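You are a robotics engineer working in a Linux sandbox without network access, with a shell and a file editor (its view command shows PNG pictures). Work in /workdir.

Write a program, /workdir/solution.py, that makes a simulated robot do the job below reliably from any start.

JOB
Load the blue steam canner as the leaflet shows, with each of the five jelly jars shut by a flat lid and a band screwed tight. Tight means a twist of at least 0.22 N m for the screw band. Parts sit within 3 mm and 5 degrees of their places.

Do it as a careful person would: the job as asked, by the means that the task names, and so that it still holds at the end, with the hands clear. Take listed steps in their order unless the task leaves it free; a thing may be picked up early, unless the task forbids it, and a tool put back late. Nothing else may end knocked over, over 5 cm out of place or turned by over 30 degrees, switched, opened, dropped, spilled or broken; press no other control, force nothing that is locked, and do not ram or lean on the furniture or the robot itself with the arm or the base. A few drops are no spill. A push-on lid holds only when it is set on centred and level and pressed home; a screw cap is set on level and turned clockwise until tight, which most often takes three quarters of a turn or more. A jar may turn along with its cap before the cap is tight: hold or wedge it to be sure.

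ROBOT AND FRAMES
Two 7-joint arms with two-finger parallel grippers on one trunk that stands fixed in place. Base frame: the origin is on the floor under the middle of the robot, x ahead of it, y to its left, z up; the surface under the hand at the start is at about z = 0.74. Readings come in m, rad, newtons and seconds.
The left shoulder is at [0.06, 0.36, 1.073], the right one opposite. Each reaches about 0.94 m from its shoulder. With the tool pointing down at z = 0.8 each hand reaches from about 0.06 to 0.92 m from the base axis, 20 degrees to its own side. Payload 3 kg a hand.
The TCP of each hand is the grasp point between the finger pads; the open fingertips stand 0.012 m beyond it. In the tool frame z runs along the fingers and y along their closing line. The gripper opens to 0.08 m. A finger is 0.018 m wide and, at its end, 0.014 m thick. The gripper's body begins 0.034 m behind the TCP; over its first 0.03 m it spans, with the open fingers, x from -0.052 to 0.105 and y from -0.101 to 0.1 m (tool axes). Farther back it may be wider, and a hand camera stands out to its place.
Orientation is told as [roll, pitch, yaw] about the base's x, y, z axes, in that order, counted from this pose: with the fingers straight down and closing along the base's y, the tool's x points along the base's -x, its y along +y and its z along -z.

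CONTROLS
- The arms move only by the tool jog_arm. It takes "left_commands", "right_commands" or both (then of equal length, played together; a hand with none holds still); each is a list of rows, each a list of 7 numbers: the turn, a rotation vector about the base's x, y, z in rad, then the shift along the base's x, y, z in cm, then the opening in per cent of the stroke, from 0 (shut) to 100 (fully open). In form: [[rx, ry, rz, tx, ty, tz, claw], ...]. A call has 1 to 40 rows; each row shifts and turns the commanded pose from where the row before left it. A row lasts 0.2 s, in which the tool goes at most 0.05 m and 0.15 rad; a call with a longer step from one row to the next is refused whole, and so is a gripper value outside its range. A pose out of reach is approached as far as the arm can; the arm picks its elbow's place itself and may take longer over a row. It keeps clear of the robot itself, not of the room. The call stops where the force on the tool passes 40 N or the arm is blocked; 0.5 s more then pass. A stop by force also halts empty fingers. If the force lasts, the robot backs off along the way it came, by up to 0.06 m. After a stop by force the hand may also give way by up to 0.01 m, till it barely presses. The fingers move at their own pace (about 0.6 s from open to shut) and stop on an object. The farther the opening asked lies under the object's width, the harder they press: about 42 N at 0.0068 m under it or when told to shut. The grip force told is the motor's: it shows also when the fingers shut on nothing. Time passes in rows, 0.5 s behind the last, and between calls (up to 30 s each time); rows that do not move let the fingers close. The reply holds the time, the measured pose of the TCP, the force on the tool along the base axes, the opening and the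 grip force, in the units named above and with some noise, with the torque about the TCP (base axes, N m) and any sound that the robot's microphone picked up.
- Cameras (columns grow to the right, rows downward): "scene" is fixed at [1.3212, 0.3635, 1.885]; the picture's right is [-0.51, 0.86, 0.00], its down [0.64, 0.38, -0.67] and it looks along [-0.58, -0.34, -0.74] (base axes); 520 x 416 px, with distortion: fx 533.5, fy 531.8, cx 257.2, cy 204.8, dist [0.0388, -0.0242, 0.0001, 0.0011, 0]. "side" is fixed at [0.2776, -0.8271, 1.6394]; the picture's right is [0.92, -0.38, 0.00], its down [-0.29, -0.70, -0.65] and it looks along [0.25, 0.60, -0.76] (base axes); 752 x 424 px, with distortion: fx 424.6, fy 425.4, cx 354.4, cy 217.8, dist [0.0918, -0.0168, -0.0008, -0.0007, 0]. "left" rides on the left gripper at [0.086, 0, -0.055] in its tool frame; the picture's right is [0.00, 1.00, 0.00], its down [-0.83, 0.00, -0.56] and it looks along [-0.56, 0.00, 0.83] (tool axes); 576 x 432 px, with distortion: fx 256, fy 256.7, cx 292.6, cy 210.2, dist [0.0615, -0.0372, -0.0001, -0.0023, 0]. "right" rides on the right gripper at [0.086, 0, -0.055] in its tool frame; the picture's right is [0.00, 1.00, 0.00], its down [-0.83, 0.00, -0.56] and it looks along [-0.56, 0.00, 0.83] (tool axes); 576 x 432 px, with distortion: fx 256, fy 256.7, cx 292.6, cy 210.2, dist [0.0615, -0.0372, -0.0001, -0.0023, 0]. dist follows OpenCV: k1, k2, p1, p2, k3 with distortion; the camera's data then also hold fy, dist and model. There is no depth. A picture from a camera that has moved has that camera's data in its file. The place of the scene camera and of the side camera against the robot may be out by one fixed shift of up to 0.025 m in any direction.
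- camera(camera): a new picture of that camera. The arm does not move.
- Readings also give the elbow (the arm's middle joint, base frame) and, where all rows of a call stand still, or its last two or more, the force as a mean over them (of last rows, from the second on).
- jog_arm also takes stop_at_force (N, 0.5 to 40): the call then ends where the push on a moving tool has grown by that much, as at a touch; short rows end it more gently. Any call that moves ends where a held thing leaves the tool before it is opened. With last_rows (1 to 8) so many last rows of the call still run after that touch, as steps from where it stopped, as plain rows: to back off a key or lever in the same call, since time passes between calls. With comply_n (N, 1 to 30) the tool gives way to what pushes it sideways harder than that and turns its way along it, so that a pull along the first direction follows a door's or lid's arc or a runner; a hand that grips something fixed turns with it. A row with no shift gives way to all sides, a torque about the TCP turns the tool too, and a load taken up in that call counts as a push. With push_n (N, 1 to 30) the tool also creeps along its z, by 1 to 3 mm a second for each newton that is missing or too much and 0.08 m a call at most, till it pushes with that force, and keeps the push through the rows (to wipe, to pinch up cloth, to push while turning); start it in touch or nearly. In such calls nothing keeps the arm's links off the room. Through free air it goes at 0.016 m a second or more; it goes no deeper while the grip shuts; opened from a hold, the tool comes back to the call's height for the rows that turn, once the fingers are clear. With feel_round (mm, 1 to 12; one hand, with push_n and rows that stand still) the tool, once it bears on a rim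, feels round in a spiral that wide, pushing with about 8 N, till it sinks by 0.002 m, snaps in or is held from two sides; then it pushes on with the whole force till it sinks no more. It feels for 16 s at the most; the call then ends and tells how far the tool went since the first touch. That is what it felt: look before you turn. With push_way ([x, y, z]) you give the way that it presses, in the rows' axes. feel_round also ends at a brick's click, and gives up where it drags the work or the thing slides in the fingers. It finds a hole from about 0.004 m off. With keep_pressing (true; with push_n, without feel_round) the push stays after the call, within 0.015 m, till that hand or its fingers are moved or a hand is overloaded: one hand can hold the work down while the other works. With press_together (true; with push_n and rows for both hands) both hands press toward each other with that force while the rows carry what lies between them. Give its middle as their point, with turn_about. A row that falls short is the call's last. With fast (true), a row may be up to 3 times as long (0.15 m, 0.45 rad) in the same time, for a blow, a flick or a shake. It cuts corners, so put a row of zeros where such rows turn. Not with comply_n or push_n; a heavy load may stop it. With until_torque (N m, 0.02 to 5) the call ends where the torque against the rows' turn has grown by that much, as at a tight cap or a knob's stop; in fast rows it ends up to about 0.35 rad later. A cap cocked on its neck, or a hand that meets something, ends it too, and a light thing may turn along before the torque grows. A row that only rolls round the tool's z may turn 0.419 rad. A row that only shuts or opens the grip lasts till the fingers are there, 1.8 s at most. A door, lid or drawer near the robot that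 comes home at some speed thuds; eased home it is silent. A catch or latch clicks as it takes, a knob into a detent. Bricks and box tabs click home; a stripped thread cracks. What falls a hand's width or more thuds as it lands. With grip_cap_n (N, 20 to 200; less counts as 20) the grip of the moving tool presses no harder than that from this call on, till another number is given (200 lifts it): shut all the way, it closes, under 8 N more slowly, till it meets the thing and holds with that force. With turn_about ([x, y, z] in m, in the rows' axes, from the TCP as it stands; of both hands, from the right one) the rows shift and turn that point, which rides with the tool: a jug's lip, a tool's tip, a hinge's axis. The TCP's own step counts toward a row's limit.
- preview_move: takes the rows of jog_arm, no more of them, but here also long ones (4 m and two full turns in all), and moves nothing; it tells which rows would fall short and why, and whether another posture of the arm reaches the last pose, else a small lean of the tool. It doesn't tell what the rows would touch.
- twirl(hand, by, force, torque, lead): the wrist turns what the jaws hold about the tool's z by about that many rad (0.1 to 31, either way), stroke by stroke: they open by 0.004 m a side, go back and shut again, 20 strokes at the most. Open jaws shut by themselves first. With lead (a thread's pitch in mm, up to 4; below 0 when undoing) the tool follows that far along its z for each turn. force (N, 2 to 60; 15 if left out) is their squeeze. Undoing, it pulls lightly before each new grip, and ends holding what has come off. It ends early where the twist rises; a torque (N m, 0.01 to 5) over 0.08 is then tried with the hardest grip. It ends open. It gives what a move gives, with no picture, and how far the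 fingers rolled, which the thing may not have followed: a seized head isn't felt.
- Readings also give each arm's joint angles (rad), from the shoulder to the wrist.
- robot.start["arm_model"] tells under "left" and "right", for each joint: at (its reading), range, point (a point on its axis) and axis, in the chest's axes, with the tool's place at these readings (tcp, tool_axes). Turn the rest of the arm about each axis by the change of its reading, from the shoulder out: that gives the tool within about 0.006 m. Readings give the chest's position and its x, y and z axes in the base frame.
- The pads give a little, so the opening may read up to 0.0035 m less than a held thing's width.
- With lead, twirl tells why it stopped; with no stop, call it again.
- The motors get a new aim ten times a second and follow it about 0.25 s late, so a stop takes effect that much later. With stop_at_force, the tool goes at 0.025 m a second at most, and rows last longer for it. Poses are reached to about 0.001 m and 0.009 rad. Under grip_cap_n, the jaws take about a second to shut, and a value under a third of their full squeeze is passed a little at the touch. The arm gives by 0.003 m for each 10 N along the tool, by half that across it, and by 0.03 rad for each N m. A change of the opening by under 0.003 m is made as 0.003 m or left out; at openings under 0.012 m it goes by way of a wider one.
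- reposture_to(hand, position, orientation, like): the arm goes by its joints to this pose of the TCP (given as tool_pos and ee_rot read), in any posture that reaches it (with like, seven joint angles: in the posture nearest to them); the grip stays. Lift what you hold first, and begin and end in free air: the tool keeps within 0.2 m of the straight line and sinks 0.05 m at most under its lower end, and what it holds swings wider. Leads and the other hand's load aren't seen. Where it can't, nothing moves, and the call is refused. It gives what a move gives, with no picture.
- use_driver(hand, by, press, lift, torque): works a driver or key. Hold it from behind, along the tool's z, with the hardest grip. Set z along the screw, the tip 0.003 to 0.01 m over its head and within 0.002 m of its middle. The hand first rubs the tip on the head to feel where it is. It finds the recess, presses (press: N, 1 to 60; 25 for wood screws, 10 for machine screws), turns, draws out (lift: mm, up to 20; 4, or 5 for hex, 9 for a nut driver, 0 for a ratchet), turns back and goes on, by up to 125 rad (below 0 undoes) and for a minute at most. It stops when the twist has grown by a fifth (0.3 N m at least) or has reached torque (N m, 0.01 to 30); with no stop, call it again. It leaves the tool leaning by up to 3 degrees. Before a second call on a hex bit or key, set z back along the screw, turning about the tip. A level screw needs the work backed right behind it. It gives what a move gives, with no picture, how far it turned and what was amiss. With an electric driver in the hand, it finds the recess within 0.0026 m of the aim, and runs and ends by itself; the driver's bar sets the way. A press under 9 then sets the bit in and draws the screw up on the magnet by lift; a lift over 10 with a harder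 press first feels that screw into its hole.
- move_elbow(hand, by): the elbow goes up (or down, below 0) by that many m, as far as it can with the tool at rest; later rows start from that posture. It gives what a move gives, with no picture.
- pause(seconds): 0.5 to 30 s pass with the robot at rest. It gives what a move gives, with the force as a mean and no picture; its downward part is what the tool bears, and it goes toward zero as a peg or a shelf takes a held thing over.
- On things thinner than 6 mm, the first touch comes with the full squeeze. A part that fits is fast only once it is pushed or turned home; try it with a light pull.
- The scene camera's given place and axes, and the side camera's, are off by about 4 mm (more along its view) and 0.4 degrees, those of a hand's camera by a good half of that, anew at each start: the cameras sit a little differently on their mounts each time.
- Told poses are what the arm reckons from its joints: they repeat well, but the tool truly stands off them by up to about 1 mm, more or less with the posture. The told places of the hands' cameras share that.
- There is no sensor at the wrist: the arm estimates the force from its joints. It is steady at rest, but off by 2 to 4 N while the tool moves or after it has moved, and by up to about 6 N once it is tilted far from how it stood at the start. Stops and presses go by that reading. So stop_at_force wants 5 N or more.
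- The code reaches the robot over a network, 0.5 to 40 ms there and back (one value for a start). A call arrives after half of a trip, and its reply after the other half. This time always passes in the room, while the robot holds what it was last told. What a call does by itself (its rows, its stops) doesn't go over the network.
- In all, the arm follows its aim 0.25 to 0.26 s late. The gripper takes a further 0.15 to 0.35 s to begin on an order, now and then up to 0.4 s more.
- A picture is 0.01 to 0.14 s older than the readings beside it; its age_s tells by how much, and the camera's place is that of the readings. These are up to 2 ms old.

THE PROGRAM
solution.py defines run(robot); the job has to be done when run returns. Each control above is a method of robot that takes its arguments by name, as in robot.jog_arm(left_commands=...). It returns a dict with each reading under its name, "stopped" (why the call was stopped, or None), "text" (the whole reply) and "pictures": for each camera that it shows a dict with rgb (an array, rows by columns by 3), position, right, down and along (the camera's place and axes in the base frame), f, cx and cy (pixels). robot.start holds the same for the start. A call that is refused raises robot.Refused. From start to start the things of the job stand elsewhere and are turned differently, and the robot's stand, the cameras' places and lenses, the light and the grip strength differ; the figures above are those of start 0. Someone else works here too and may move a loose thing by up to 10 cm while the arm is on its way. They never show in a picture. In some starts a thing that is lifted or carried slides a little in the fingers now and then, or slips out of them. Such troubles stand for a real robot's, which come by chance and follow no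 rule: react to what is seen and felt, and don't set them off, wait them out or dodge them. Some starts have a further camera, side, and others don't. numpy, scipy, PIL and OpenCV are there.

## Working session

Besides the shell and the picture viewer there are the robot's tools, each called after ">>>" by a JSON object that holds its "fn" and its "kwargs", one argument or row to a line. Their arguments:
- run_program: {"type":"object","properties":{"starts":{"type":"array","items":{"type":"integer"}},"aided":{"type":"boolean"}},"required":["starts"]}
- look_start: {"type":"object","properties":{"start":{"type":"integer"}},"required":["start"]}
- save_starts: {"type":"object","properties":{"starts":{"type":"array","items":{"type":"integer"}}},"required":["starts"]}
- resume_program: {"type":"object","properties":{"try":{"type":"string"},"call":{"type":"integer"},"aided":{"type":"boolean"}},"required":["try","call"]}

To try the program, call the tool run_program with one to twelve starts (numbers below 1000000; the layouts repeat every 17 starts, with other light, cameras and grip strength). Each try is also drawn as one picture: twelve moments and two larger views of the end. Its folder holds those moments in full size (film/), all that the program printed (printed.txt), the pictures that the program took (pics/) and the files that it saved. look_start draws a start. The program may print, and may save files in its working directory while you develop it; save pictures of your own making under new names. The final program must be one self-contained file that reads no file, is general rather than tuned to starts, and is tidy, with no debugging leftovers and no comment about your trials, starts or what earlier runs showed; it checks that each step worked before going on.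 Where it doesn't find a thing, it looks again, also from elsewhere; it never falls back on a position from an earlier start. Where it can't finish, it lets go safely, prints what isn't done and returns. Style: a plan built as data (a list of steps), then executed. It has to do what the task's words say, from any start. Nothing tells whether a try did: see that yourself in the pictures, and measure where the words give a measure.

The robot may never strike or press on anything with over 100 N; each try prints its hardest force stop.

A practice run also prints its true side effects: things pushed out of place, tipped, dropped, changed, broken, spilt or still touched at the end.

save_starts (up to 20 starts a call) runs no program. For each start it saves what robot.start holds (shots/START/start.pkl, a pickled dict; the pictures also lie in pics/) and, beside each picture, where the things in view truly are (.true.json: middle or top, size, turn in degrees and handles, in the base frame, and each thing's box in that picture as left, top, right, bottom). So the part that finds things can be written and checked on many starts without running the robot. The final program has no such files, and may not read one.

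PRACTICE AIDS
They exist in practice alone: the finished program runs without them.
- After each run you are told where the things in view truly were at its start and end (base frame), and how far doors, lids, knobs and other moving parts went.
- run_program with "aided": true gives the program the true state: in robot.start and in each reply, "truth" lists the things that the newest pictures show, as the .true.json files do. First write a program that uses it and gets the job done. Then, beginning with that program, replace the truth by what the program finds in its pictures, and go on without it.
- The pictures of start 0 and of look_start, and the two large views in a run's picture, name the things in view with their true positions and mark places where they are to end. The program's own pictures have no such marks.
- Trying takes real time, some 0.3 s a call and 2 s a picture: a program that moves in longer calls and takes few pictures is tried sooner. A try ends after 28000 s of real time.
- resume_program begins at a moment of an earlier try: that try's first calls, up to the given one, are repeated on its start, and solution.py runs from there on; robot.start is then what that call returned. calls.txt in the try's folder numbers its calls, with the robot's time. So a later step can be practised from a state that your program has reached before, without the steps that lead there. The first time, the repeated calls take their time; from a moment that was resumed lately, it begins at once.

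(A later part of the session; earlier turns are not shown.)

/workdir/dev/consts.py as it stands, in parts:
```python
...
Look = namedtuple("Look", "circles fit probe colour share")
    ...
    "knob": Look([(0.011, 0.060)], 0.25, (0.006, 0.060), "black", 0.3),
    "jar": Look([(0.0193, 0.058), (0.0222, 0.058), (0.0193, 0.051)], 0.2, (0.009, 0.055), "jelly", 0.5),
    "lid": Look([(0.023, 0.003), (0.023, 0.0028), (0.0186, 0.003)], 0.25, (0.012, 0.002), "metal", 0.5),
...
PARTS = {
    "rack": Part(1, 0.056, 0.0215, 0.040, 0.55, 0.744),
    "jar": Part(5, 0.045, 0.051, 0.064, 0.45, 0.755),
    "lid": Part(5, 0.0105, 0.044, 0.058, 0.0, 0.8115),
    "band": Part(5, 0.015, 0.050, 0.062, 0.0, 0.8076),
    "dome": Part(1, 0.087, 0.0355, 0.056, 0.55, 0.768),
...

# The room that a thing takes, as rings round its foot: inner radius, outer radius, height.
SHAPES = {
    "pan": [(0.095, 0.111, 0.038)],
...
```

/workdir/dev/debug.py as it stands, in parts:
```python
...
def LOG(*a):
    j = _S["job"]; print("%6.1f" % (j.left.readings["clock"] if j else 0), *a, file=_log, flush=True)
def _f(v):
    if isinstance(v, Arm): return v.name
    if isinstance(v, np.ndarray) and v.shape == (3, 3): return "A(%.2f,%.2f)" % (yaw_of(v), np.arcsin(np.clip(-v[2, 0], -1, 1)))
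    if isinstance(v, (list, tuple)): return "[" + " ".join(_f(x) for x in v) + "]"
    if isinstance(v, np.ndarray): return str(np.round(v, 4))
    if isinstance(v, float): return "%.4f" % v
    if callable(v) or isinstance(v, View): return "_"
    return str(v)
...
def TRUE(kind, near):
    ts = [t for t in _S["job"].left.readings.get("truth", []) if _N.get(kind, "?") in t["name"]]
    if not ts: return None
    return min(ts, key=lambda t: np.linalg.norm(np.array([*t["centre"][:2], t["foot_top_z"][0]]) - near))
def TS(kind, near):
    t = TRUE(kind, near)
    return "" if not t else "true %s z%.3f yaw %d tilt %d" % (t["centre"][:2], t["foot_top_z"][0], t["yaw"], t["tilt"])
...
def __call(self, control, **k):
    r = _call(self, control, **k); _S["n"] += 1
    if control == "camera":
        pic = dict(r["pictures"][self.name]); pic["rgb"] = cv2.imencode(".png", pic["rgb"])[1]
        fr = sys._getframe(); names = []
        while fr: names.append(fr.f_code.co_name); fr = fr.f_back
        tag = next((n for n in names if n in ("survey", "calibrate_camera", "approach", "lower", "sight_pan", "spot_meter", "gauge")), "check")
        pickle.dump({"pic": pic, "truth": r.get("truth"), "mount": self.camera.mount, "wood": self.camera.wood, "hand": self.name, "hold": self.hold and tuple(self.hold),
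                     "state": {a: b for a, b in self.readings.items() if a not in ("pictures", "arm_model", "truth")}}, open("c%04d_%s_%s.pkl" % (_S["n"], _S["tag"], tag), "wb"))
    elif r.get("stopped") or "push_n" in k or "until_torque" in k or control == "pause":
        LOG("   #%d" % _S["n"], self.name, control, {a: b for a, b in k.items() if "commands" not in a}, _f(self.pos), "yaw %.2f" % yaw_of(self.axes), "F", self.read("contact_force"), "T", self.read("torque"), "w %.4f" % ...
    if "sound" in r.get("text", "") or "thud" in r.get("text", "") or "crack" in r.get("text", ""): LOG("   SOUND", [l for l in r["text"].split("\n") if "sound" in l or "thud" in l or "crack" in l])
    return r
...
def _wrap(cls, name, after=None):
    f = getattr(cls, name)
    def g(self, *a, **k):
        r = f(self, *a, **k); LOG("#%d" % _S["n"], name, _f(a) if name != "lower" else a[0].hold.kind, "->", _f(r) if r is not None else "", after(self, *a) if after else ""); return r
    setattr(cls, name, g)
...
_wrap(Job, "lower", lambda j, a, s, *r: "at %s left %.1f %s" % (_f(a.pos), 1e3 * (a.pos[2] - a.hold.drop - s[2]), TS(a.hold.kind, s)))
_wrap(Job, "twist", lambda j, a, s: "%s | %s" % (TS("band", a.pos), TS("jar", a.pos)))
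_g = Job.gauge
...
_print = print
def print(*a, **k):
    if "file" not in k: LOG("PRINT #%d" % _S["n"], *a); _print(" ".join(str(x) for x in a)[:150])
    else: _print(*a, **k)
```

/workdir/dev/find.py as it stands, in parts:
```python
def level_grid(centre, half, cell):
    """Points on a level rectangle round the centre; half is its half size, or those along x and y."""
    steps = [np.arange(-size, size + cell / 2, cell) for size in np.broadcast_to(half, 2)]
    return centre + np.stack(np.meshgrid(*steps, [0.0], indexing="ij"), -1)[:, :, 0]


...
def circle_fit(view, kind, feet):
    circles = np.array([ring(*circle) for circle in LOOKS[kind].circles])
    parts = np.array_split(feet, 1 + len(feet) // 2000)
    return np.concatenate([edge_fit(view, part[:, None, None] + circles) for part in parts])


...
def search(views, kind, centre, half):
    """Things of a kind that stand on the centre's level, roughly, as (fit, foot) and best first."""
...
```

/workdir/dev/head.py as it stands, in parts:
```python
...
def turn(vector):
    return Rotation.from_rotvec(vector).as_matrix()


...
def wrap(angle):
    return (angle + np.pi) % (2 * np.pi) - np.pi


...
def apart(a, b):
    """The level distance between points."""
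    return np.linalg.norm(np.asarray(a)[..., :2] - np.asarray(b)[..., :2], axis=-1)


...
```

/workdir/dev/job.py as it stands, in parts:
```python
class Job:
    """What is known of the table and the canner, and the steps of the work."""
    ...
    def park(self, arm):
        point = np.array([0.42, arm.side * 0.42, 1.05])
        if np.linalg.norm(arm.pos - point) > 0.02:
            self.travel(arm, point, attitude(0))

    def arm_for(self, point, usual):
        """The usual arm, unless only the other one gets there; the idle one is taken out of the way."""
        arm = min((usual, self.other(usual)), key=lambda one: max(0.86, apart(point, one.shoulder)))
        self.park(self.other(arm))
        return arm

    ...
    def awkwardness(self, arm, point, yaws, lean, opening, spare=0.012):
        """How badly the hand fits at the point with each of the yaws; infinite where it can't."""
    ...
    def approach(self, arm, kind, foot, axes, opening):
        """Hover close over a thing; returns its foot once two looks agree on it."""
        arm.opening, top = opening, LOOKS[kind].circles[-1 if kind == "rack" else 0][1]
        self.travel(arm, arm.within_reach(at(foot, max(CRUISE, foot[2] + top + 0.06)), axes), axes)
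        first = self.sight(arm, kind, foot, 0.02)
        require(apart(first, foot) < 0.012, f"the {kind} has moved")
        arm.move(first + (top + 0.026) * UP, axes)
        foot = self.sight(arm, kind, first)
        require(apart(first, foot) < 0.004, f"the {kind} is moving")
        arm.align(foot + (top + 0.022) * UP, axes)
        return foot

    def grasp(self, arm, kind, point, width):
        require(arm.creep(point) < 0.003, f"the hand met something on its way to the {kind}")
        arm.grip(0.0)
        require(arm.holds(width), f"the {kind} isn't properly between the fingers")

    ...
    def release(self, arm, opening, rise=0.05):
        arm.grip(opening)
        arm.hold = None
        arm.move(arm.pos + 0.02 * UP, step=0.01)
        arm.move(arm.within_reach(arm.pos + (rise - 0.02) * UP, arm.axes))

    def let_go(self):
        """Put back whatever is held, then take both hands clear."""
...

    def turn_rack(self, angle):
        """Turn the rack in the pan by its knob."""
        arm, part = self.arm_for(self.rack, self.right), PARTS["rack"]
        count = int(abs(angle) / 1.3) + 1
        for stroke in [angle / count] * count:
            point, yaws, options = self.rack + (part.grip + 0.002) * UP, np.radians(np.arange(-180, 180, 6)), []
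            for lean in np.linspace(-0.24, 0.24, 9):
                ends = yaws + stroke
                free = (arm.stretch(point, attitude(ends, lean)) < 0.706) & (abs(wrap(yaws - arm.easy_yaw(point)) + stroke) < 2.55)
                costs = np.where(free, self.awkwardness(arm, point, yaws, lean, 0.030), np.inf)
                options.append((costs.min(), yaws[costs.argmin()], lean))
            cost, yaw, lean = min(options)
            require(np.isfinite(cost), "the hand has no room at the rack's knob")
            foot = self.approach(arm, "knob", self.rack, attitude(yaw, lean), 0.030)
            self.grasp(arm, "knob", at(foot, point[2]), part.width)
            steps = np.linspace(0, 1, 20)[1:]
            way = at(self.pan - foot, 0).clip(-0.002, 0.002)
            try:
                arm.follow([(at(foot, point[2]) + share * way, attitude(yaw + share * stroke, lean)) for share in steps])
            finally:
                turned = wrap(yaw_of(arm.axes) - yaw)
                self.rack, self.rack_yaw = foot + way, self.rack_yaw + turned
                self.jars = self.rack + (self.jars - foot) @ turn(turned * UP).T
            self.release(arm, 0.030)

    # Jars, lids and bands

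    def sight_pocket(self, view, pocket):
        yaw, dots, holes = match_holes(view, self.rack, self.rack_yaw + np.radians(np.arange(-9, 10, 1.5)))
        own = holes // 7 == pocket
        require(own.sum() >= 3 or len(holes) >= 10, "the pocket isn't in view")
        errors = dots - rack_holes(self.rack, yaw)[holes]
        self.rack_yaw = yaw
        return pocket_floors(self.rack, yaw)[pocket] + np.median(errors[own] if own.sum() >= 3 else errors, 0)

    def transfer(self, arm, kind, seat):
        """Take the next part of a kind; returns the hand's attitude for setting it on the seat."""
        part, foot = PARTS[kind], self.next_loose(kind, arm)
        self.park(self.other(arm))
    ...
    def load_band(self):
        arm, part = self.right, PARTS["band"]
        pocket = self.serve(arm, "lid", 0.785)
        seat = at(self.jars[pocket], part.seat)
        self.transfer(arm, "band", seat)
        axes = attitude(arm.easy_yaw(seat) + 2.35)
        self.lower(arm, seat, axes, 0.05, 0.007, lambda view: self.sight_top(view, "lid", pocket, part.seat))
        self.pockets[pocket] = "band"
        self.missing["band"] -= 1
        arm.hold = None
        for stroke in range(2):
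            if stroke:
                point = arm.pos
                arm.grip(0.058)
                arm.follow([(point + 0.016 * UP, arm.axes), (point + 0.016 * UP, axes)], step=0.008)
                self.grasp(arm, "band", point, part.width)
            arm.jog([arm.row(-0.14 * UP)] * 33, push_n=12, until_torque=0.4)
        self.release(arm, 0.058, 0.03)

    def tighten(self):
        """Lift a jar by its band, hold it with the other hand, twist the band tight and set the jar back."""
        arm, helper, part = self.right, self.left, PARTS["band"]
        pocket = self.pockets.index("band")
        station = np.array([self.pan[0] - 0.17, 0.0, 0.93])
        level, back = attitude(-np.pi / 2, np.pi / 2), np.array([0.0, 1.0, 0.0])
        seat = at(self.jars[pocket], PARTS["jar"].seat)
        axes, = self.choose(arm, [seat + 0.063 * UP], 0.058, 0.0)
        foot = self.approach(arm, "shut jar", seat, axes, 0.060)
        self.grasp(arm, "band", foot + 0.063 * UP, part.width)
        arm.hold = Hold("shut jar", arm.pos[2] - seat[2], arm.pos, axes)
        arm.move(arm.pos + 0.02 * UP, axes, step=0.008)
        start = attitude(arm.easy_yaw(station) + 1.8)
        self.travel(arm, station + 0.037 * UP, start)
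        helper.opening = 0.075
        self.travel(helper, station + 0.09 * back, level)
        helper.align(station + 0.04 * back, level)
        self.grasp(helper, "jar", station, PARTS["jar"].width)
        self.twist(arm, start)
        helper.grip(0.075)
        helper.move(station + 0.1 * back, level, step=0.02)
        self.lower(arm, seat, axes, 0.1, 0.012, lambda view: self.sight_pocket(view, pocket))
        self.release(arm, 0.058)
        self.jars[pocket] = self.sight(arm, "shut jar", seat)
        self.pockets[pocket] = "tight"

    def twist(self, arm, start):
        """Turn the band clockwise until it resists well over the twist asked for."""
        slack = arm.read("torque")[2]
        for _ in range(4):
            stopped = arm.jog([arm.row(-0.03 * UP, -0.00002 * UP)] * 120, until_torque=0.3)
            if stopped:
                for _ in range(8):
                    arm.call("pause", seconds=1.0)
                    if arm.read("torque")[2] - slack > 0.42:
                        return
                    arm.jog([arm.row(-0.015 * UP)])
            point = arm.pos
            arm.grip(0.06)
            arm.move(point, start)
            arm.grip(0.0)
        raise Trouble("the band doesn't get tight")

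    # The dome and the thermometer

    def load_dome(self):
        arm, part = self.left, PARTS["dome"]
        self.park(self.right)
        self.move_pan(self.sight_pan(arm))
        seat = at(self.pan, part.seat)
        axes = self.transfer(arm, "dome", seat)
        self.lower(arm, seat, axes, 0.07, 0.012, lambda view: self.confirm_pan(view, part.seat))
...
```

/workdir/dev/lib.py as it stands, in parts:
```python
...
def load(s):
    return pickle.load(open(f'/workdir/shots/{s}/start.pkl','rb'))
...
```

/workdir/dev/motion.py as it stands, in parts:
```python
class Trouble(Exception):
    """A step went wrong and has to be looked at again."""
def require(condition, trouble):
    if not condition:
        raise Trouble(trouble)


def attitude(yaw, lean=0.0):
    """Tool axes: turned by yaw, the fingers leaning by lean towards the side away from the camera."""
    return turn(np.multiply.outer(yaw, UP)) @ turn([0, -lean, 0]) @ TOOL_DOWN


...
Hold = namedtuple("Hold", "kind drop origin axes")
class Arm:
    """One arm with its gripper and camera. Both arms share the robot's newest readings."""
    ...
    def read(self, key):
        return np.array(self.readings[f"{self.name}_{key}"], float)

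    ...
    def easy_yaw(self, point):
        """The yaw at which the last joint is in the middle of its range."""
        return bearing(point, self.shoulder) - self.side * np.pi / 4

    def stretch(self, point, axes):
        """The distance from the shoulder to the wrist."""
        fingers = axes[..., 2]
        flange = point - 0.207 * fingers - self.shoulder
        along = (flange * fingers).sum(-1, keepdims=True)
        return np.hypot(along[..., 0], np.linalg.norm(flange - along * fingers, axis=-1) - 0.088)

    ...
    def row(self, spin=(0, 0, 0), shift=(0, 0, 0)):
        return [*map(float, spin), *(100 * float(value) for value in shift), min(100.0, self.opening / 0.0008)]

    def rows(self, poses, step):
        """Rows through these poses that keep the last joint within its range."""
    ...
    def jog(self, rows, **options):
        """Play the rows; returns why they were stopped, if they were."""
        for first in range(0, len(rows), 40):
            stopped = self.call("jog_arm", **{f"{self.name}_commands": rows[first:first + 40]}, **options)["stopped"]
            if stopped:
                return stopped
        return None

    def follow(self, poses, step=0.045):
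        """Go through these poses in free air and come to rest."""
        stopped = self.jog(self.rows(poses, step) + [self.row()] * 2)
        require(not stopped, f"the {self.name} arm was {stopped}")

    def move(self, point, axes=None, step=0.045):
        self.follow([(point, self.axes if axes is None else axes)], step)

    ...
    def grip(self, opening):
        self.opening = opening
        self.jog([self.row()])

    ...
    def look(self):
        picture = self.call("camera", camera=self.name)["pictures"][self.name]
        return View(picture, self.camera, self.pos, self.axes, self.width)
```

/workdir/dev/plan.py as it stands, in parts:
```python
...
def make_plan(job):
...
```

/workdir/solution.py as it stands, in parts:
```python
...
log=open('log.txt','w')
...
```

```bash
cd /workdir; grep "PRINT #538" runs/013_start4/log.txt; cd dev; cat > t20.py <<'E'
from dv import *
for n in ('c0532','c0500','c0511','c0513','c0528'):
    for f in glob.glob(f'/workdir/runs/013_start4/{n}*'):
        s=pickle.load(open(f,'rb'))['state']; print(n,{k:s[k] for k in ('left_tool_pos','left_ee_rot','left_elbow','left_joint angles','right_elbow')})
E
python3 t20.py; dev=; /workdir/dev/lg 013_start4 504 512 150
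```

```text
 932.7 PRINT #538 band 5 tight: the right arm was stopped in row 24 (right hand): the force on the tool passed its limit at 55 N (the readings are from after the stop) (hand on the other arm); the commanded pose is now the measured one
c0532 {'left_tool_pos': [0.489, 0.1, 1.0399], 'left_ee_rot': [-0.944, -1.571, -0.625], 'left_elbow': [0.1579, 0.3449, 1.3839], 'left_joint angles': [0.223, 0.052, -0.086, 2.492, 1.688, 1.496, -2.546], 'right_elbow': [0.256, -0.2081, 1.285]}
 857.4 #504 locate shut jar [0.614 0.0493] moved [ 0.4 -0.4] fit 0.59 err [-1. 0.3] z0.755 tilt 0
 857.4 STEP #504 band 5 on its jar
 857.4 #504 serve [right lid 0.7850] -> 4 
 858.6 #505 choose [right [[ 0.606 -0.158 0.755] [ 0.6081 -0.0206 0.8226]] 0.0620 0.0000] -> [A(1.15,-0.00) A(0.52,-0.00)] 
 862.2 #507 locate band [ 0.6063 -0.1614] moved [ 0.3 -3.4] fit 0.43 err [ -69.7 -115.4] z0.803 tilt 0
 863.8 #509 locate band [ 0.6059 -0.1615] moved [-0.4 -0.1] fit 0.58 err [ -70.1 -115.5] z0.803 tilt 0
```

```bash
cd /workdir/dev; python3 - <<'E'
s=open('debug.py').read()
s+='''
import glob as _glob
_carry2 = carry_out
def _save(job, step):
    d = {k: v for k, v in job.__dict__.items() if k not in ("left", "right", "views")}
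    arms = {a.name: (a.camera.mount, a.camera.wood, a.hold and tuple(a.hold), a.opening) for a in (job.left, job.right)}
    pickle.dump((step.name, d, arms, job.left.readings["arm_model"]), open("state_%04d.pkl" % _S["n"], "wb"))
def carry_out(robot, job, step):
    _save(job, step); return _carry2(robot, job, step)
def restore(robot, folder, call):
    name, d, arms, model = pickle.load(open("/workdir/runs/%s/state_%04d.pkl" % (folder, call), "rb"))
    class R:
        start = {**robot.start, "arm_model": model}
        def __getattr__(self, k): return getattr(robot, k)
    job = Job(R()); job.__dict__.update(d); _S["n"] = call
    for a in (job.left, job.right): a.camera.mount, a.camera.wood, h, a.opening = arms[a.name]; a.hold = h and Hold(*h)
    return name, job
def resume(robot, folder, call, count=99):
    name, job = restore(robot, folder, call); plan = make_plan(job); i = [s.name for s in plan].index(name)
    ok = all(carry_out(robot, job, s) for s in plan[i:i + count]); job.let_go(); print("resumed:", ok)
'''
open('debug.py','w').write(s)
E
cat > build.sh <<'E'
#!/bin/bash
# build.sh [debug [extra.py | RUN CALL [COUNT]]]
cd /workdir/dev
{ cat head.py consts.py; echo; cat view.py; echo; cat find.py motion.py job.py plan.py
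  [ "$1" = debug ] && cat debug.py
  if [ -n "$3" ]; then echo "def run(robot): resume(robot, '$2', $3, ${4:-99})"; elif [ -n "$2" ]; then cat $2; fi; } > ../solution.py
python3 -c "import ast;ast.parse(open('/workdir/solution.py').read())" && wc -l ../solution.py
E
cat > x1.py <<'E'
def run(robot):
    model = pickle.load(open("/workdir/shots/4/start.pkl", "rb"))["arm_model"]
    class R:
        start = {**robot.start, "arm_model": model}
        def __getattr__(self, k): return getattr(robot, k)
    job = Job(R()); a = job.left; a.opening = 0.075
    LOG(robot.start["left_ee_rot"], robot.start["left_tool_pos"], a.axes.round(2))
    c = Arm.call
    def call(self, control, **k):
        r = c(self, control, **k); LOG(np.round(k["left_commands"], 2)[:8], len(k["left_commands"]), "\n".join(l for l in r["text"].split("\n") if "right_" not in l and "chest" not in l)); return r
    Arm.call = call
    job.park(a)
E
./build.sh debug x1.py
```

```text
1193 ../solution.py
```

>>> {"fn": "resume_program", "kwargs": {
  "try": "013_start4",
  "call": 504
}}

```text
start 4: the program ran to its end; ended at 859 s after 1 calls; force stops 0; side effects: none; picture: runs/016_start4/film.png
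truly, at the start (base frame, m): canner pan middle [0.66, 0.01, 0.759], turned -90.0 degrees; jar rack middle [0.691, -0.326, 0.771], turned -88.0 degrees; small jelly jar middle [0.483, 0.482, 0.769], turned -124.0 degrees; flat sealing lid middle [0.446, -0.147, 0.76], turned -90.0 degrees; small jelly jar middle [0.536, 0.378, 0.769], turned -13.0 degrees; flat sealing lid middle [0.446, -0.21, 0.76], turned -90.0 degrees; small jelly jar middle [0.474, 0.263, 0.769], turned 25.0 degrees; flat sealing lid middle [0.445, -0.273, 0.76], turned -90.0 degrees; small jelly jar middle [0.483, 0.101, 0.769], turned -67.0 degrees; flat sealing lid middle [0.445, -0.336, 0.76], turned -90.0 degrees; small jelly jar middle [0.613, 0.192, 0.769], turned 129.0 degrees; flat sealing lid middle [0.444, -0.399, 0.76], turned -90.0 degrees; glass canner dome middle [0.735, 0.387, 0.787], turned -65.0 degrees; dial thermometer middle [0.454, 0.021, 0.752], turned 163.0 degrees; screw band middle [0.48, -0.066, 0.746], turned -96.0 degrees; screw band middle [0.526, -0.212, 0.746], turned -93.0 degrees
truly, at the end (base frame, m): canner pan middle [0.66, 0.01, 0.759], turned -90.0 degrees; jar rack middle [0.661, 0.011, 0.775], turned -58.0 degrees; small jelly jar middle [0.676, -0.046, 0.784], turned 107.0 degrees; flat sealing lid middle [0.611, -0.02, 0.813], turned -54.0 degrees; small jelly jar middle [0.683, 0.068, 0.784], turned -148.0 degrees; flat sealing lid middle [0.615, 0.05, 0.813], turned 166.0 degrees; small jelly jar middle [0.722, 0.007, 0.784], turned -43.0 degrees; flat sealing lid middle [0.676, -0.046, 0.813], turned 113.0 degrees; small jelly jar middle [0.612, -0.02, 0.784], turned -13.0 degrees; flat sealing lid middle [0.722, 0.008, 0.813], turned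 -168.0 degrees; small jelly jar middle [0.615, 0.049, 0.784], turned 73.0 degrees; flat sealing lid middle [0.683, 0.067, 0.813], turned -172.0 degrees; glass canner dome middle [0.735, 0.387, 0.787], turned -65.0 degrees; dial thermometer middle [0.454, 0.021, 0.752], turned 163.0 degrees; screw band middle [0.615, 0.049, 0.81], turned -166.0 degrees; screw band middle [0.676, -0.046, 0.81], turned -113.0 degrees
```

```bash
cd /workdir; cut -c1-320 runs/016_start4/log.txt
```

```text
 857.4 [-0.977, -1.571, -0.592] [0.4885, 0.0994, 0.9296] [[ 0.  1.  0.]
 [-0.  0. -1.]
 [-1.  0.  0.]]
 858.6 [[ 0.000e+00  0.000e+00  0.000e+00  0.000e+00  0.000e+00  4.010e+00
   9.375e+01]
 [ 0.000e+00  0.000e+00  0.000e+00  0.000e+00  0.000e+00  4.010e+00
   9.375e+01]
 [ 0.000e+00  0.000e+00  0.000e+00  0.000e+00  0.000e+00  4.010e+00
   9.375e+01]
 [ 0.000e+00  0.000e+00  0.000e+00  0.000e+00  0.000e+00  0.000e+00
   9.375e+01]
 [ 1.000e-01  0.000e+00  1.000e-01 -4.300e-01  2.000e+00  0.000e+00
   9.375e+01]
 [ 1.000e-01  1.000e-02  1.000e-01 -4.300e-01  2.000e+00  0.000e+00
   9.375e+01]
 [ 1.000e-01  2.000e-02  1.000e-01 -4.300e-01  2.000e+00  0.000e+00
   9.375e+01]
 [ 9.000e-02  3.000e-02  1.000e-01 -4.300e-01  2.000e+00  0.000e+00
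   9.375e+01]] 24 clock: 858.6
left_tool_pos: [0.4884, 0.0999, 1.04]
left_ee_rot: [-0.786, -1.567, -0.785]
left_contact_force: [3.5, 2.8, 0.9]
left_torque: [0.15, -0.05, -0.28]
left_width: 0.0751
left_grip_force: 0.1
left_joint angles: [0.225, 0.051, -0.086, 2.492, 1.688, 1.492, -2.545]
left_elbow: [0.1569, 0.3449, 1.384]
left hand out of reach, approached as far as the arm can: row 3 (row 3: the arm would meet the other arm; short by 0.01 m and 0.0 rad)
left joints allow a turn about the tool's z of: [0.0, -0.349]
```

```bash
cd /workdir; cat > dev/fits.py <<'E'
import re,sys,glob,collections,numpy as np
D=collections.defaultdict(list)
for f in sum([glob.glob(f'/workdir/runs/{r}*/log.txt') for r in sys.argv[1:]],[]):
    step=''
    for l in open(f):
        if 'STEP' in l: w=l.split(); step=w[3]+('-tight' if 'tight' in l else '')
        m=re.search(r'#(\d+) locate ([a-z ]+) \[.*fit ([\d.]+)(?: err \[(.*?)\])?',l)
        if m:
            e=np.hypot(*map(float,m[4].split())) if m[4] else -1
            D[step,m[2]].append((float(m[3]),e,f.split('/')[3]+'#'+m[1]))
for k,v in sorted(D.items()):
    f=np.array([x[0] for x in v]); e=np.array([x[1] for x in v]); e=e[(e>=0)&(e<20)]
    print(k,len(v),'fit',np.percentile(f,[0,5,50]).round(2),'err',np.percentile(e,[50,95,100]).round(1) if len(e) else '',min(v)[2])
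E
python3 dev/fits.py 012 013
```

```text
Traceback (most recent call last):
  File "/workdir/dev/fits.py", line 9, in <module>
    e=np.hypot(*map(float,m[4].split())) if m[4] else -1
      ~~~~~~~~^^^^^^^^^^^^^^^^^^^^^^^^^^
TypeError: return arrays must be of ArrayType
```

```bash
cd /workdir; sed -i 's/e=np.hypot(\*map(float,m\[4\].split()))/e=np.hypot(*list(map(float,m[4].split()))[:2])/' dev/fits.py; python3 dev/fits.py 012 013
```

```text
('band', 'band') 24 fit [0.33 0.34 0.58] err [1.  1.6 1.6] 013_start0#534
('band', 'lid') 9 fit [0.39 0.41 0.5 ] err [1.  1.5 1.5] 013_start4#341
('band-tight', 'shut jar') 26 fit [0.53 0.53 0.6 ] err [1.2 2.  2.2] 013_start0#455
('dome', 'dome') 5 fit [0.47 0.47 0.49] err [0.7 1.3 1.4] 013_start4#693
('dome', 'pan') 5 fit [0.14 0.16 0.25] err [0.6 0.7 0.7] 013_start4#686
('jar', 'jar') 60 fit [0.3  0.32 0.44] err [0.7 1.2 1.4] 013_start9#105
('jar', 'jar ') 17 fit [0.31 0.33 0.45] err [0.8 1.2 1.3] 012_start0#208
('jar', 'jar held') 4 fit [0.3  0.31 0.34] err [0.6 1.2 1.3] 012_start0#201
('jar', 'knob') 10 fit [0.36 0.38 0.44] err [0.7 1.2 1.3] 013_start6#159
('lid', 'jar') 15 fit [0.21 0.29 0.39] err [1.1 1.5 1.6] 013_start9#209
('lid', 'jar ') 11 fit [0.3  0.3  0.34] err [1.  1.4 1.4] 012_start0#296
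('lid', 'knob') 8 fit [0.3  0.31 0.4 ] err [1.3 3.4 4.3] 013_start9#191
('lid', 'lid') 59 fit [0.46 0.53 0.59] err [1.1 1.9 3.7] 013_start9#216
('lid', 'lid ') 14 fit [0.52 0.52 0.55] err [0.4 1.  1.2] 012_start0#378
('lid', 'lid held') 11 fit [0.42 0.42 0.45] err [0.8 1.5 1.8] 012_start0#338
('rack', 'pan') 8 fit [0.44 0.44 0.46] err [1.  1.7 1.8] 013_start0#24
('rack', 'pan ') 17 fit [0.13 0.37 0.44] err [1.  2.1 3.6] 012_start0#111
('rack', 'rack') 12 fit [0.38 0.41 0.5 ] err [1.2 1.5 1.5] 013_start9#30
('rack', 'rack ') 17 fit [0.38 0.39 0.51] err [1.1 1.4 1.5] 012_start9#67
('rack', 'rack held') 8 fit [0.21 0.21 0.24] err [1.7 6.7 6.8] 012_start9#37
('thermometer', 'dial') 1 fit [0.65 0.65 0.65] err [2.2 2.2 2.2] 013_start4#738
('thermometer', 'dome') 1 fit [0.48 0.48 0.48] err [1.9 1.9 1.9] 013_start4#731
```

```bash
cd /workdir/dev; cp job.py job_v1.py; python3 - <<'E'
import re
s=open('motion.py').read()
s=s.replace('''            stopped = self.call("jog_arm", **{f"{self.name}_commands": rows[first:first + 40]}, **options)["stopped"]
            if stopped:
                return stopped
        return None
''','''            reply = self.call("jog_arm", **{f"{self.name}_commands": rows[first:first + 40]}, **options)
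            if reply["stopped"] or "out of reach" in reply["text"]:
                return reply["stopped"] or "short of its reach"
        return None
''')
open('motion.py','w').write(s)

s=open('job.py').read()
a=s.index('    def turn_rack(self, angle):'); b=s.index('    # Jars, lids and bands')
s=s[:a]+'''    def turn_rack(self, angle):
        """Turn the rack in the pan by its knob, taking its weight off the pan meanwhile."""
        arm, part = self.arm_for(self.rack, self.right), PARTS["rack"]
        count = int(abs(angle) / 1.05) + 1
        for stroke in [angle / count] * count:
            point, yaws, options = self.rack + (part.grip + 0.002) * UP, np.radians(np.arange(-180, 180, 6)), []
            for lean in np.linspace(-0.24, 0.24, 9):
                free = arm.stretch(point, attitude(yaws + stroke, lean)) < 0.704
                free &= abs(wrap(yaws - arm.easy_yaw(point)) + stroke) < 2.55
                costs = np.where(free, self.awkwardness(arm, point, yaws, lean, 0.030), np.inf)
                options.append((costs.min(), yaws[costs.argmin()], lean))
            cost, yaw, lean = min(options)
            require(np.isfinite(cost), "the hand has no room at the rack's knob")
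            foot = self.approach(arm, "knob", self.rack, attitude(yaw, lean), 0.030)
            self.grasp(arm, "knob", at(foot, point[2]), part.width)
            start, way = arm.pos, at(self.pan - arm.pos, 0).clip(-0.002, 0.002)
            poses = [(start + share * way + 0.0045 * UP, attitude(yaw + share * stroke, lean))
                     for share in np.linspace(0, 1, 16)]
            arm.follow(poses + [(start + way, poses[-1][1])], step=0.0015)
            self.release(arm, 0.030, 0.08)
            self.rack, self.jars = at(start + way, part.seat), self.jars + at(start + way - self.rack, 0)
            self.follow_rack(arm.look(), np.linspace(0, 1.1 * stroke, 45))

    def follow_rack(self, view, angles):
        """Note by which of these angles the rack has turned, going by the jars in it."""
        play, turns = level_grid(np.zeros(3), 0.004, 0.001).reshape(-1, 1, 3), turn(np.outer(angles, UP))
        fits = []
        for foot, state in zip(self.jars, self.pockets):
            if state != "empty":
                kind, z = TOPS[state]
                feet = at(self.rack, z) + turns @ at(foot - self.rack, 0) + play
                fits.append(circle_fit(view, kind, feet.reshape(-1, 3)).reshape(-1, len(angles)))
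        fits = ndimage.gaussian_filter1d(np.max(fits, 1).mean(0), 1.0)
        require(fits.max() > 0.18, "the jars in the rack aren't clear")
        self.rack_yaw += angles[fits.argmax()]
        self.jars = self.rack + (self.jars - self.rack) @ turns[fits.argmax()].T

'''+s[b:]
s=s.replace('require(apart(first, foot) < 0.004, f"the {kind} is moving")','require(apart(first, foot) < 0.006, f"the {kind} is moving")')
s=s.replace('''        helper.move(station + 0.1 * back, level, step=0.02)
''','''        helper.follow([(station + 0.04 * back, level), (station + 0.25 * back, level)], step=0.03)
''')
a=s.index('    def twist(self, arm, start):'); b=s.index('    # The dome and the thermometer')
s=s[:a]+'''    def twist_felt(self, count):
        """The twist between the two hands, as a mean over some readings."""
        readings = [self.right.call("pause", seconds=0.5) for _ in range(count)]
        return np.mean([one["right_torque"][2] - one["left_torque"][2] for one in readings]) / 2

    def twist(self, arm, start):
        """Turn the band clockwise until it has twice resisted well over the twist asked for."""
        firm = 0
        for _ in range(3):
            for _ in range(24):
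                arm.jog([arm.row(-0.03 * UP, -0.00001 * UP)] * 5)
                firm += self.twist_felt(5) > 0.35
                if firm == 2:
                    return
            point = arm.pos
            arm.grip(0.06)
            arm.move(point, start)
            arm.grip(0.0)
        raise Trouble("the band doesn't get tight")

'''+s[b:]
s=s.replace("push_n=12, until_torque=0.4","push_n=9, until_torque=0.4")
open('job.py','w').write(s)
s=open('consts.py').read()
s=s.replace('''
# The room that''','''
# What is seen of a jar in each of its states: the kind of look and the height of that look's foot.
TOPS = {"jar": ("jar", 0.755), "lid": ("lid", 0.8115), "band": ("shut jar", 0.755), "tight": ("shut jar", 0.755)}

# The room that''')
s=s.replace('"jar": Look([(0.0193, 0.058), (0.0222, 0.058), (0.0193, 0.051)], 0.2,','"jar": Look([(0.0193, 0.058), (0.0222, 0.058), (0.0193, 0.051)], 0.23,')
open('consts.py','w').write(s)
s=open('debug.py').read()
s=s.replace('''elif r.get("stopped") or "push_n" in k or "until_torque" in k or control == "pause":''','''elif "out of reach" in r.get("text", ""): LOG("   #%d" % _S["n"], self.name, _f(self.pos), [l for l in r["text"].split("\\n") if "out of reach" in l])
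    elif r.get("stopped") or "push_n" in k or "until_torque" in k:''')
s=s.replace('''_wrap(Job, "twist", lambda j, a, s: "%s | %s" % (TS("band", a.pos), TS("jar", a.pos)))''','''_wrap(Job, "twist", lambda j, a, s: "%s %s | %s" % (_S.pop("tw", ""), TS("band", a.pos), TS("jar", a.pos)))
_tf = Job.twist_felt
def __tf(j, n):
    r = _tf(j, n); _S["tw"] = _S.get("tw", "") + " %.2f" % r; return r
Job.twist_felt = __tf
_fr = Job.follow_rack
def __fr(j, v, angles):
    y = j.rack_yaw; _fr(j, v, angles); LOG("#%d follow_rack %.0f of %.0f yaw %.0f" % (_S["n"], np.degrees(j.rack_yaw - y), np.degrees(angles[-1] / 1.1), np.degrees(j.rack_yaw) % 72), TS("rack", j.pan), [(1e3 * apart(f, TRUE("jar", f)["centre"])).round(1) for f, s in zip(j.jars, j.pockets) if s != "empty" and TRUE("jar", f)])
Job.follow_rack = __fr''')
s=s.replace('''    else: _print(*a, **k)''','''    else: _print(*a, **k)
np.set_printoptions(suppress=True, legacy="1.25") if np.__version__ >= "2" else np.set_printoptions(suppress=True)''')
s=s.replace('''LOG("PRINT #%d" % _S["n"], *a);''','''LOG("PRINT #%d" % _S["n"], *a, _S.pop("tw", ""));''')
open('debug.py','w').write(s)
E
./build.sh debug; python3 -c "import numpy; print(numpy.__version__)"
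```

```text
1209 ../solution.py
2.3.5
```

>>> {"fn": "run_program", "kwargs": {
  "starts": [9,6,1,0],
  "aided": true
}}

```text
start 9: the program ran to its end; ended at 1182 s after 825 calls; force stops 2, the hardest at 44 N; side effects: none; picture: runs/017_start9/film.png
truly, at the start (base frame, m): canner pan middle [0.748, 0.064, 0.759], turned -93.0 degrees; jar rack middle [0.753, -0.354, 0.771], turned -173.0 degrees; small jelly jar middle [0.653, 0.488, 0.769], turned -62.0 degrees; flat sealing lid middle [0.504, -0.055, 0.76], turned -87.0 degrees; small jelly jar middle [0.669, 0.378, 0.769], turned -86.0 degrees; flat sealing lid middle [0.506, -0.118, 0.76], turned -87.0 degrees; small jelly jar middle [0.536, 0.387, 0.769], turned 24.0 degrees; flat sealing lid middle [0.509, -0.181, 0.76], turned -87.0 degrees; small jelly jar middle [0.511, 0.194, 0.769], turned -52.0 degrees; flat sealing lid middle [0.512, -0.244, 0.76], turned -87.0 degrees; small jelly jar middle [0.615, 0.238, 0.769], turned -88.0 degrees; flat sealing lid middle [0.515, -0.307, 0.76], turned -87.0 degrees; glass canner dome middle [0.852, 0.404, 0.787], turned 19.0 degrees; dial thermometer middle [0.793, -0.218, 0.763], turned 178.0 degrees; screw band middle [0.588, -0.058, 0.746], turned -89.0 degrees; screw band middle [0.594, -0.166, 0.746], turned -107.0 degrees
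truly, at the end (base frame, m): canner pan middle [0.748, 0.064, 0.759], turned -93.0 degrees; jar rack middle [0.749, 0.064, 0.775], turned 1.0 degrees; small jelly jar middle [0.592, -0.179, 0.765], turned 170.0 degrees; flat sealing lid middle [0.596, -0.151, 0.765], turned 170.0 degrees; small jelly jar middle [0.807, 0.048, 0.784], turned 118.0 degrees; flat sealing lid middle [0.714, 0.112, 0.813], turned -146.0 degrees; small jelly jar middle [0.714, 0.112, 0.784], turned -173.0 degrees; flat sealing lid middle [0.693, 0.044, 0.813], turned -153.0 degrees; small jelly jar middle [0.693, 0.045, 0.784], turned 44.0 degrees; flat sealing lid middle [0.784, 0.114, 0.813], turned 141.0 degrees; small jelly jar middle [0.784, 0.114, 0.784], turned 20.0 degrees; flat sealing lid middle [0.807, 0.047, 0.813], turned -3.0 degrees; glass canner dome middle [0.852, 0.404, 0.787], turned 19.0 degrees; dial thermometer middle [0.793, -0.218, 0.763], turned 178.0 degrees; screw band middle [0.589, -0.059, 0.746], turned -88.0 degrees; screw band middle [0.642, -0.177, 0.746], turned -110.0 degrees
lid 2 on its jar: the jar in the rack isn't where it was
band 1 tight: the band doesn't get tight
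band 1 tight: the left arm was stopped in row 3 (right hand): the force on the tool passed its limit at 44 N (the readings are from after the stop) (h
band 1 tight: the left arm was stopped in row 6 (left hand): the force on the tool passed its limit at 40 N (the readings are from after the stop); th
band 1 tight: the shut jar isn't where it was
Not done: band 1 tight, band 2 on its jar, band 2 tight, band 3 on its jar, band 3 tight, band 4 on its jar, band 4 tight, band 5 on its jar, band 5 t

start 6: the program ran to its end; ended at 1243 s after 701 calls; force stops 0; side effects: none; picture: runs/017_start6/film.png
truly, at the start (base frame, m): canner pan middle [0.81, -0.09, 0.759], turned -90.0 degrees; jar rack middle [0.86, -0.406, 0.771], turned -90.0 degrees; small jelly jar middle [0.656, 0.282, 0.769], turned 86.0 degrees; flat sealing lid middle [0.609, -0.244, 0.76], turned -89.0 degrees; small jelly jar middle [0.561, 0.099, 0.769], turned -2.0 degrees; flat sealing lid middle [0.61, -0.307, 0.76], turned -89.0 degrees; small jelly jar middle [0.655, 0.118, 0.769], turned 115.0 degrees; flat sealing lid middle [0.611, -0.37, 0.76], turned -89.0 degrees; small jelly jar middle [0.617, -0.043, 0.769], turned -10.0 degrees; flat sealing lid middle [0.611, -0.433, 0.76], turned -89.0 degrees; small jelly jar middle [0.843, 0.101, 0.769], turned 150.0 degrees; flat sealing lid middle [0.612, -0.496, 0.76], turned -89.0 degrees; glass canner dome middle [0.876, 0.301, 0.787], turned 23.0 degrees; dial thermometer middle [0.92, -0.306, 0.768], turned 61.0 degrees; screw band middle [0.636, -0.139, 0.746], turned -109.0 degrees; screw band middle [0.701, -0.281, 0.746], turned -110.0 degrees
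truly, at the end (base frame, m): canner pan middle [0.81, -0.09, 0.759], turned -90.0 degrees; jar rack middle [0.811, -0.088, 0.775], turned 146.0 degrees; small jelly jar middle [0.756, -0.108, 0.784], turned 139.0 degrees; flat sealing lid middle [0.846, -0.038, 0.813], turned 92.0 degrees; small jelly jar middle [0.869, -0.105, 0.784], turned 3.0 degrees; flat sealing lid middle [0.774, -0.041, 0.813], turned 84.0 degrees; small jelly jar middle [0.814, -0.149, 0.784], turned 28.0 degrees; flat sealing lid middle [0.756, -0.108, 0.813], turned 145.0 degrees; small jelly jar middle [0.845, -0.038, 0.784], turned -109.0 degrees; flat sealing lid middle [0.869, -0.104, 0.813], turned 40.0 degrees; small jelly jar middle [0.775, -0.041, 0.784], turned 53.0 degrees; flat sealing lid middle [0.814, -0.148, 0.813], turned -34.0 degrees; glass canner dome middle [0.876, 0.301, 0.787], turned 23.0 degrees; dial thermometer middle [0.916, -0.307, 0.763], turned 50.0 degrees; screw band middle [0.845, -0.038, 0.81], turned 32.0 degrees; screw band middle [0.869, -0.105, 0.81], turned 19.0 degrees
dome on the pan: the left arm was short of its reach
dome on the pan: the left arm was short of its reach
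dome on the pan: the left arm was short of its reach
dome on the pan: the left arm was short of its reach
taking the hands clear: the left arm was short of its reach
Not done: dome on the pan, thermometer into the dome.

start 1: the program ran to its end; ended at 918 s after 537 calls; force stops 0; side effects: none; picture: runs/017_start1/film.png
truly, at the start (base frame, m): canner pan middle [0.727, -0.069, 0.759], turned -87.0 degrees; jar rack middle [0.831, -0.478, 0.771], turned -169.0 degrees; small jelly jar middle [0.553, 0.4, 0.769], turned -177.0 degrees; flat sealing lid middle [0.519, -0.249, 0.76], turned -95.0 degrees; small jelly jar middle [0.526, 0.303, 0.769], turned -171.0 degrees; flat sealing lid middle [0.513, -0.311, 0.76], turned -95.0 degrees; small jelly jar middle [0.56, 0.209, 0.769], turned -75.0 degrees; flat sealing lid middle [0.507, -0.374, 0.76], turned -95.0 degrees; small jelly jar middle [0.477, 0.066, 0.769], turned 28.0 degrees; flat sealing lid middle [0.502, -0.437, 0.76], turned -95.0 degrees; small jelly jar middle [0.758, 0.121, 0.769], turned 35.0 degrees; flat sealing lid middle [0.496, -0.5, 0.76], turned -95.0 degrees; glass canner dome middle [0.769, 0.334, 0.787], turned 133.0 degrees; dial thermometer middle [0.6, -0.068, 0.763], turned 175.0 degrees; screw band middle [0.563, -0.128, 0.746], turned -83.0 degrees; screw band middle [0.603, -0.291, 0.746], turned -105.0 degrees
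truly, at the end (base frame, m): canner pan middle [0.727, -0.069, 0.759], turned -87.0 degrees; jar rack middle [0.728, -0.069, 0.775], turned -136.0 degrees; small jelly jar middle [0.756, -0.016, 0.784], turned 162.0 degrees; flat sealing lid middle [0.826, -0.085, 0.804], turned -107.0 degrees; small jelly jar middle [0.736, -0.128, 0.784], turned 148.0 degrees; flat sealing lid middle [0.685, -0.025, 0.813], turned 141.0 degrees; small jelly jar middle [0.685, -0.025, 0.784], turned -59.0 degrees; flat sealing lid middle [0.757, -0.016, 0.813], turned -109.0 degrees; small jelly jar middle [0.674, -0.095, 0.784], turned 69.0 degrees; flat sealing lid middle [0.736, -0.128, 0.813], turned -147.0 degrees; small jelly jar middle [0.802, -0.081, 0.79], turned -64.0 degrees; flat sealing lid middle [0.673, -0.095, 0.813], turned -67.0 degrees; glass canner dome middle [0.769, 0.334, 0.787], turned 133.0 degrees; dial thermometer middle [0.6, -0.068, 0.763], turned 175.0 degrees; screw band middle [0.563, -0.128, 0.746], turned -83.0 degrees; screw band middle [0.603, -0.291, 0.746], turned -105.0 degrees
jar 5 into the rack: the jar doesn't go into its place
band 1 on its jar: the band isn't where it was
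band 1 tight: the shut jar isn't where it was
band 1 tight: the pan isn't in view
band 1 tight: the pan isn't in view
band 1 tight: the shut jar doesn't go into its place
Not done: band 1 tight, band 2 on its jar, band 2 tight, band 3 on its jar, band 3 tight, band 4 on its jar, band 4 tight, band 5 on its jar, band 5 t

start 0: the program ran to its end; ended at 1021 s after 565 calls; force stops 0; side effects: none; picture: runs/017_start0/film.png
truly, at the start (base frame, m): canner pan middle [0.609, -0.138, 0.759], turned -89.0 degrees; jar rack middle [0.646, -0.52, 0.771], turned -168.0 degrees; small jelly jar middle [0.412, 0.363, 0.769], turned -88.0 degrees; flat sealing lid middle [0.407, -0.259, 0.76], turned -92.0 degrees; small jelly jar middle [0.399, 0.278, 0.769], turned -5.0 degrees; flat sealing lid middle [0.404, -0.322, 0.76], turned -92.0 degrees; small jelly jar middle [0.462, 0.051, 0.769], turned -67.0 degrees; flat sealing lid middle [0.401, -0.385, 0.76], turned -92.0 degrees; small jelly jar middle [0.422, -0.073, 0.769], turned -3.0 degrees; flat sealing lid middle [0.399, -0.448, 0.76], turned -92.0 degrees; small jelly jar middle [0.538, 0.025, 0.769], turned -93.0 degrees; flat sealing lid middle [0.396, -0.511, 0.76], turned -92.0 degrees; glass canner dome middle [0.65, 0.179, 0.787], turned 5.0 degrees; dial thermometer middle [0.662, -0.328, 0.763], turned 0.0 degrees; screw band middle [0.496, -0.287, 0.746], turned -86.0 degrees; screw band middle [0.502, -0.366, 0.746], turned -88.0 degrees
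truly, at the end (base frame, m): canner pan middle [0.609, -0.138, 0.759], turned -89.0 degrees; jar rack middle [0.609, -0.139, 0.775], turned -132.0 degrees; small jelly jar middle [0.668, -0.145, 0.784], turned 71.0 degrees; flat sealing lid middle [0.565, -0.101, 0.813], turned -162.0 degrees; small jelly jar middle [0.622, -0.198, 0.784], turned -100.0 degrees; flat sealing lid middle [0.632, -0.085, 0.813], turned -153.0 degrees; small jelly jar middle [0.557, -0.17, 0.784], turned 144.0 degrees; flat sealing lid middle [0.668, -0.145, 0.813], turned -156.0 degrees; small jelly jar middle [0.632, -0.085, 0.784], turned -66.0 degrees; flat sealing lid middle [0.621, -0.198, 0.813], turned -117.0 degrees; small jelly jar middle [0.564, -0.1, 0.784], turned -109.0 degrees; flat sealing lid middle [0.557, -0.169, 0.813], turned -123.0 degrees; glass canner dome middle [0.65, 0.179, 0.787], turned 5.0 degrees; dial thermometer middle [0.662, -0.328, 0.763], turned 0.0 degrees; screw band middle [0.632, -0.085, 0.81], turned -94.0 degrees; screw band middle [0.622, -0.198, 0.81], turned -86.0 degrees
dome on the pan: the left arm was short of its reach
dome on the pan: the left arm was short of its reach
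dome on the pan: the left arm was short of its reach
dome on the pan: the left arm was short of its reach
taking the hands clear: the left arm was short of its reach
Not done: dome on the pan, thermometer into the dome.
```

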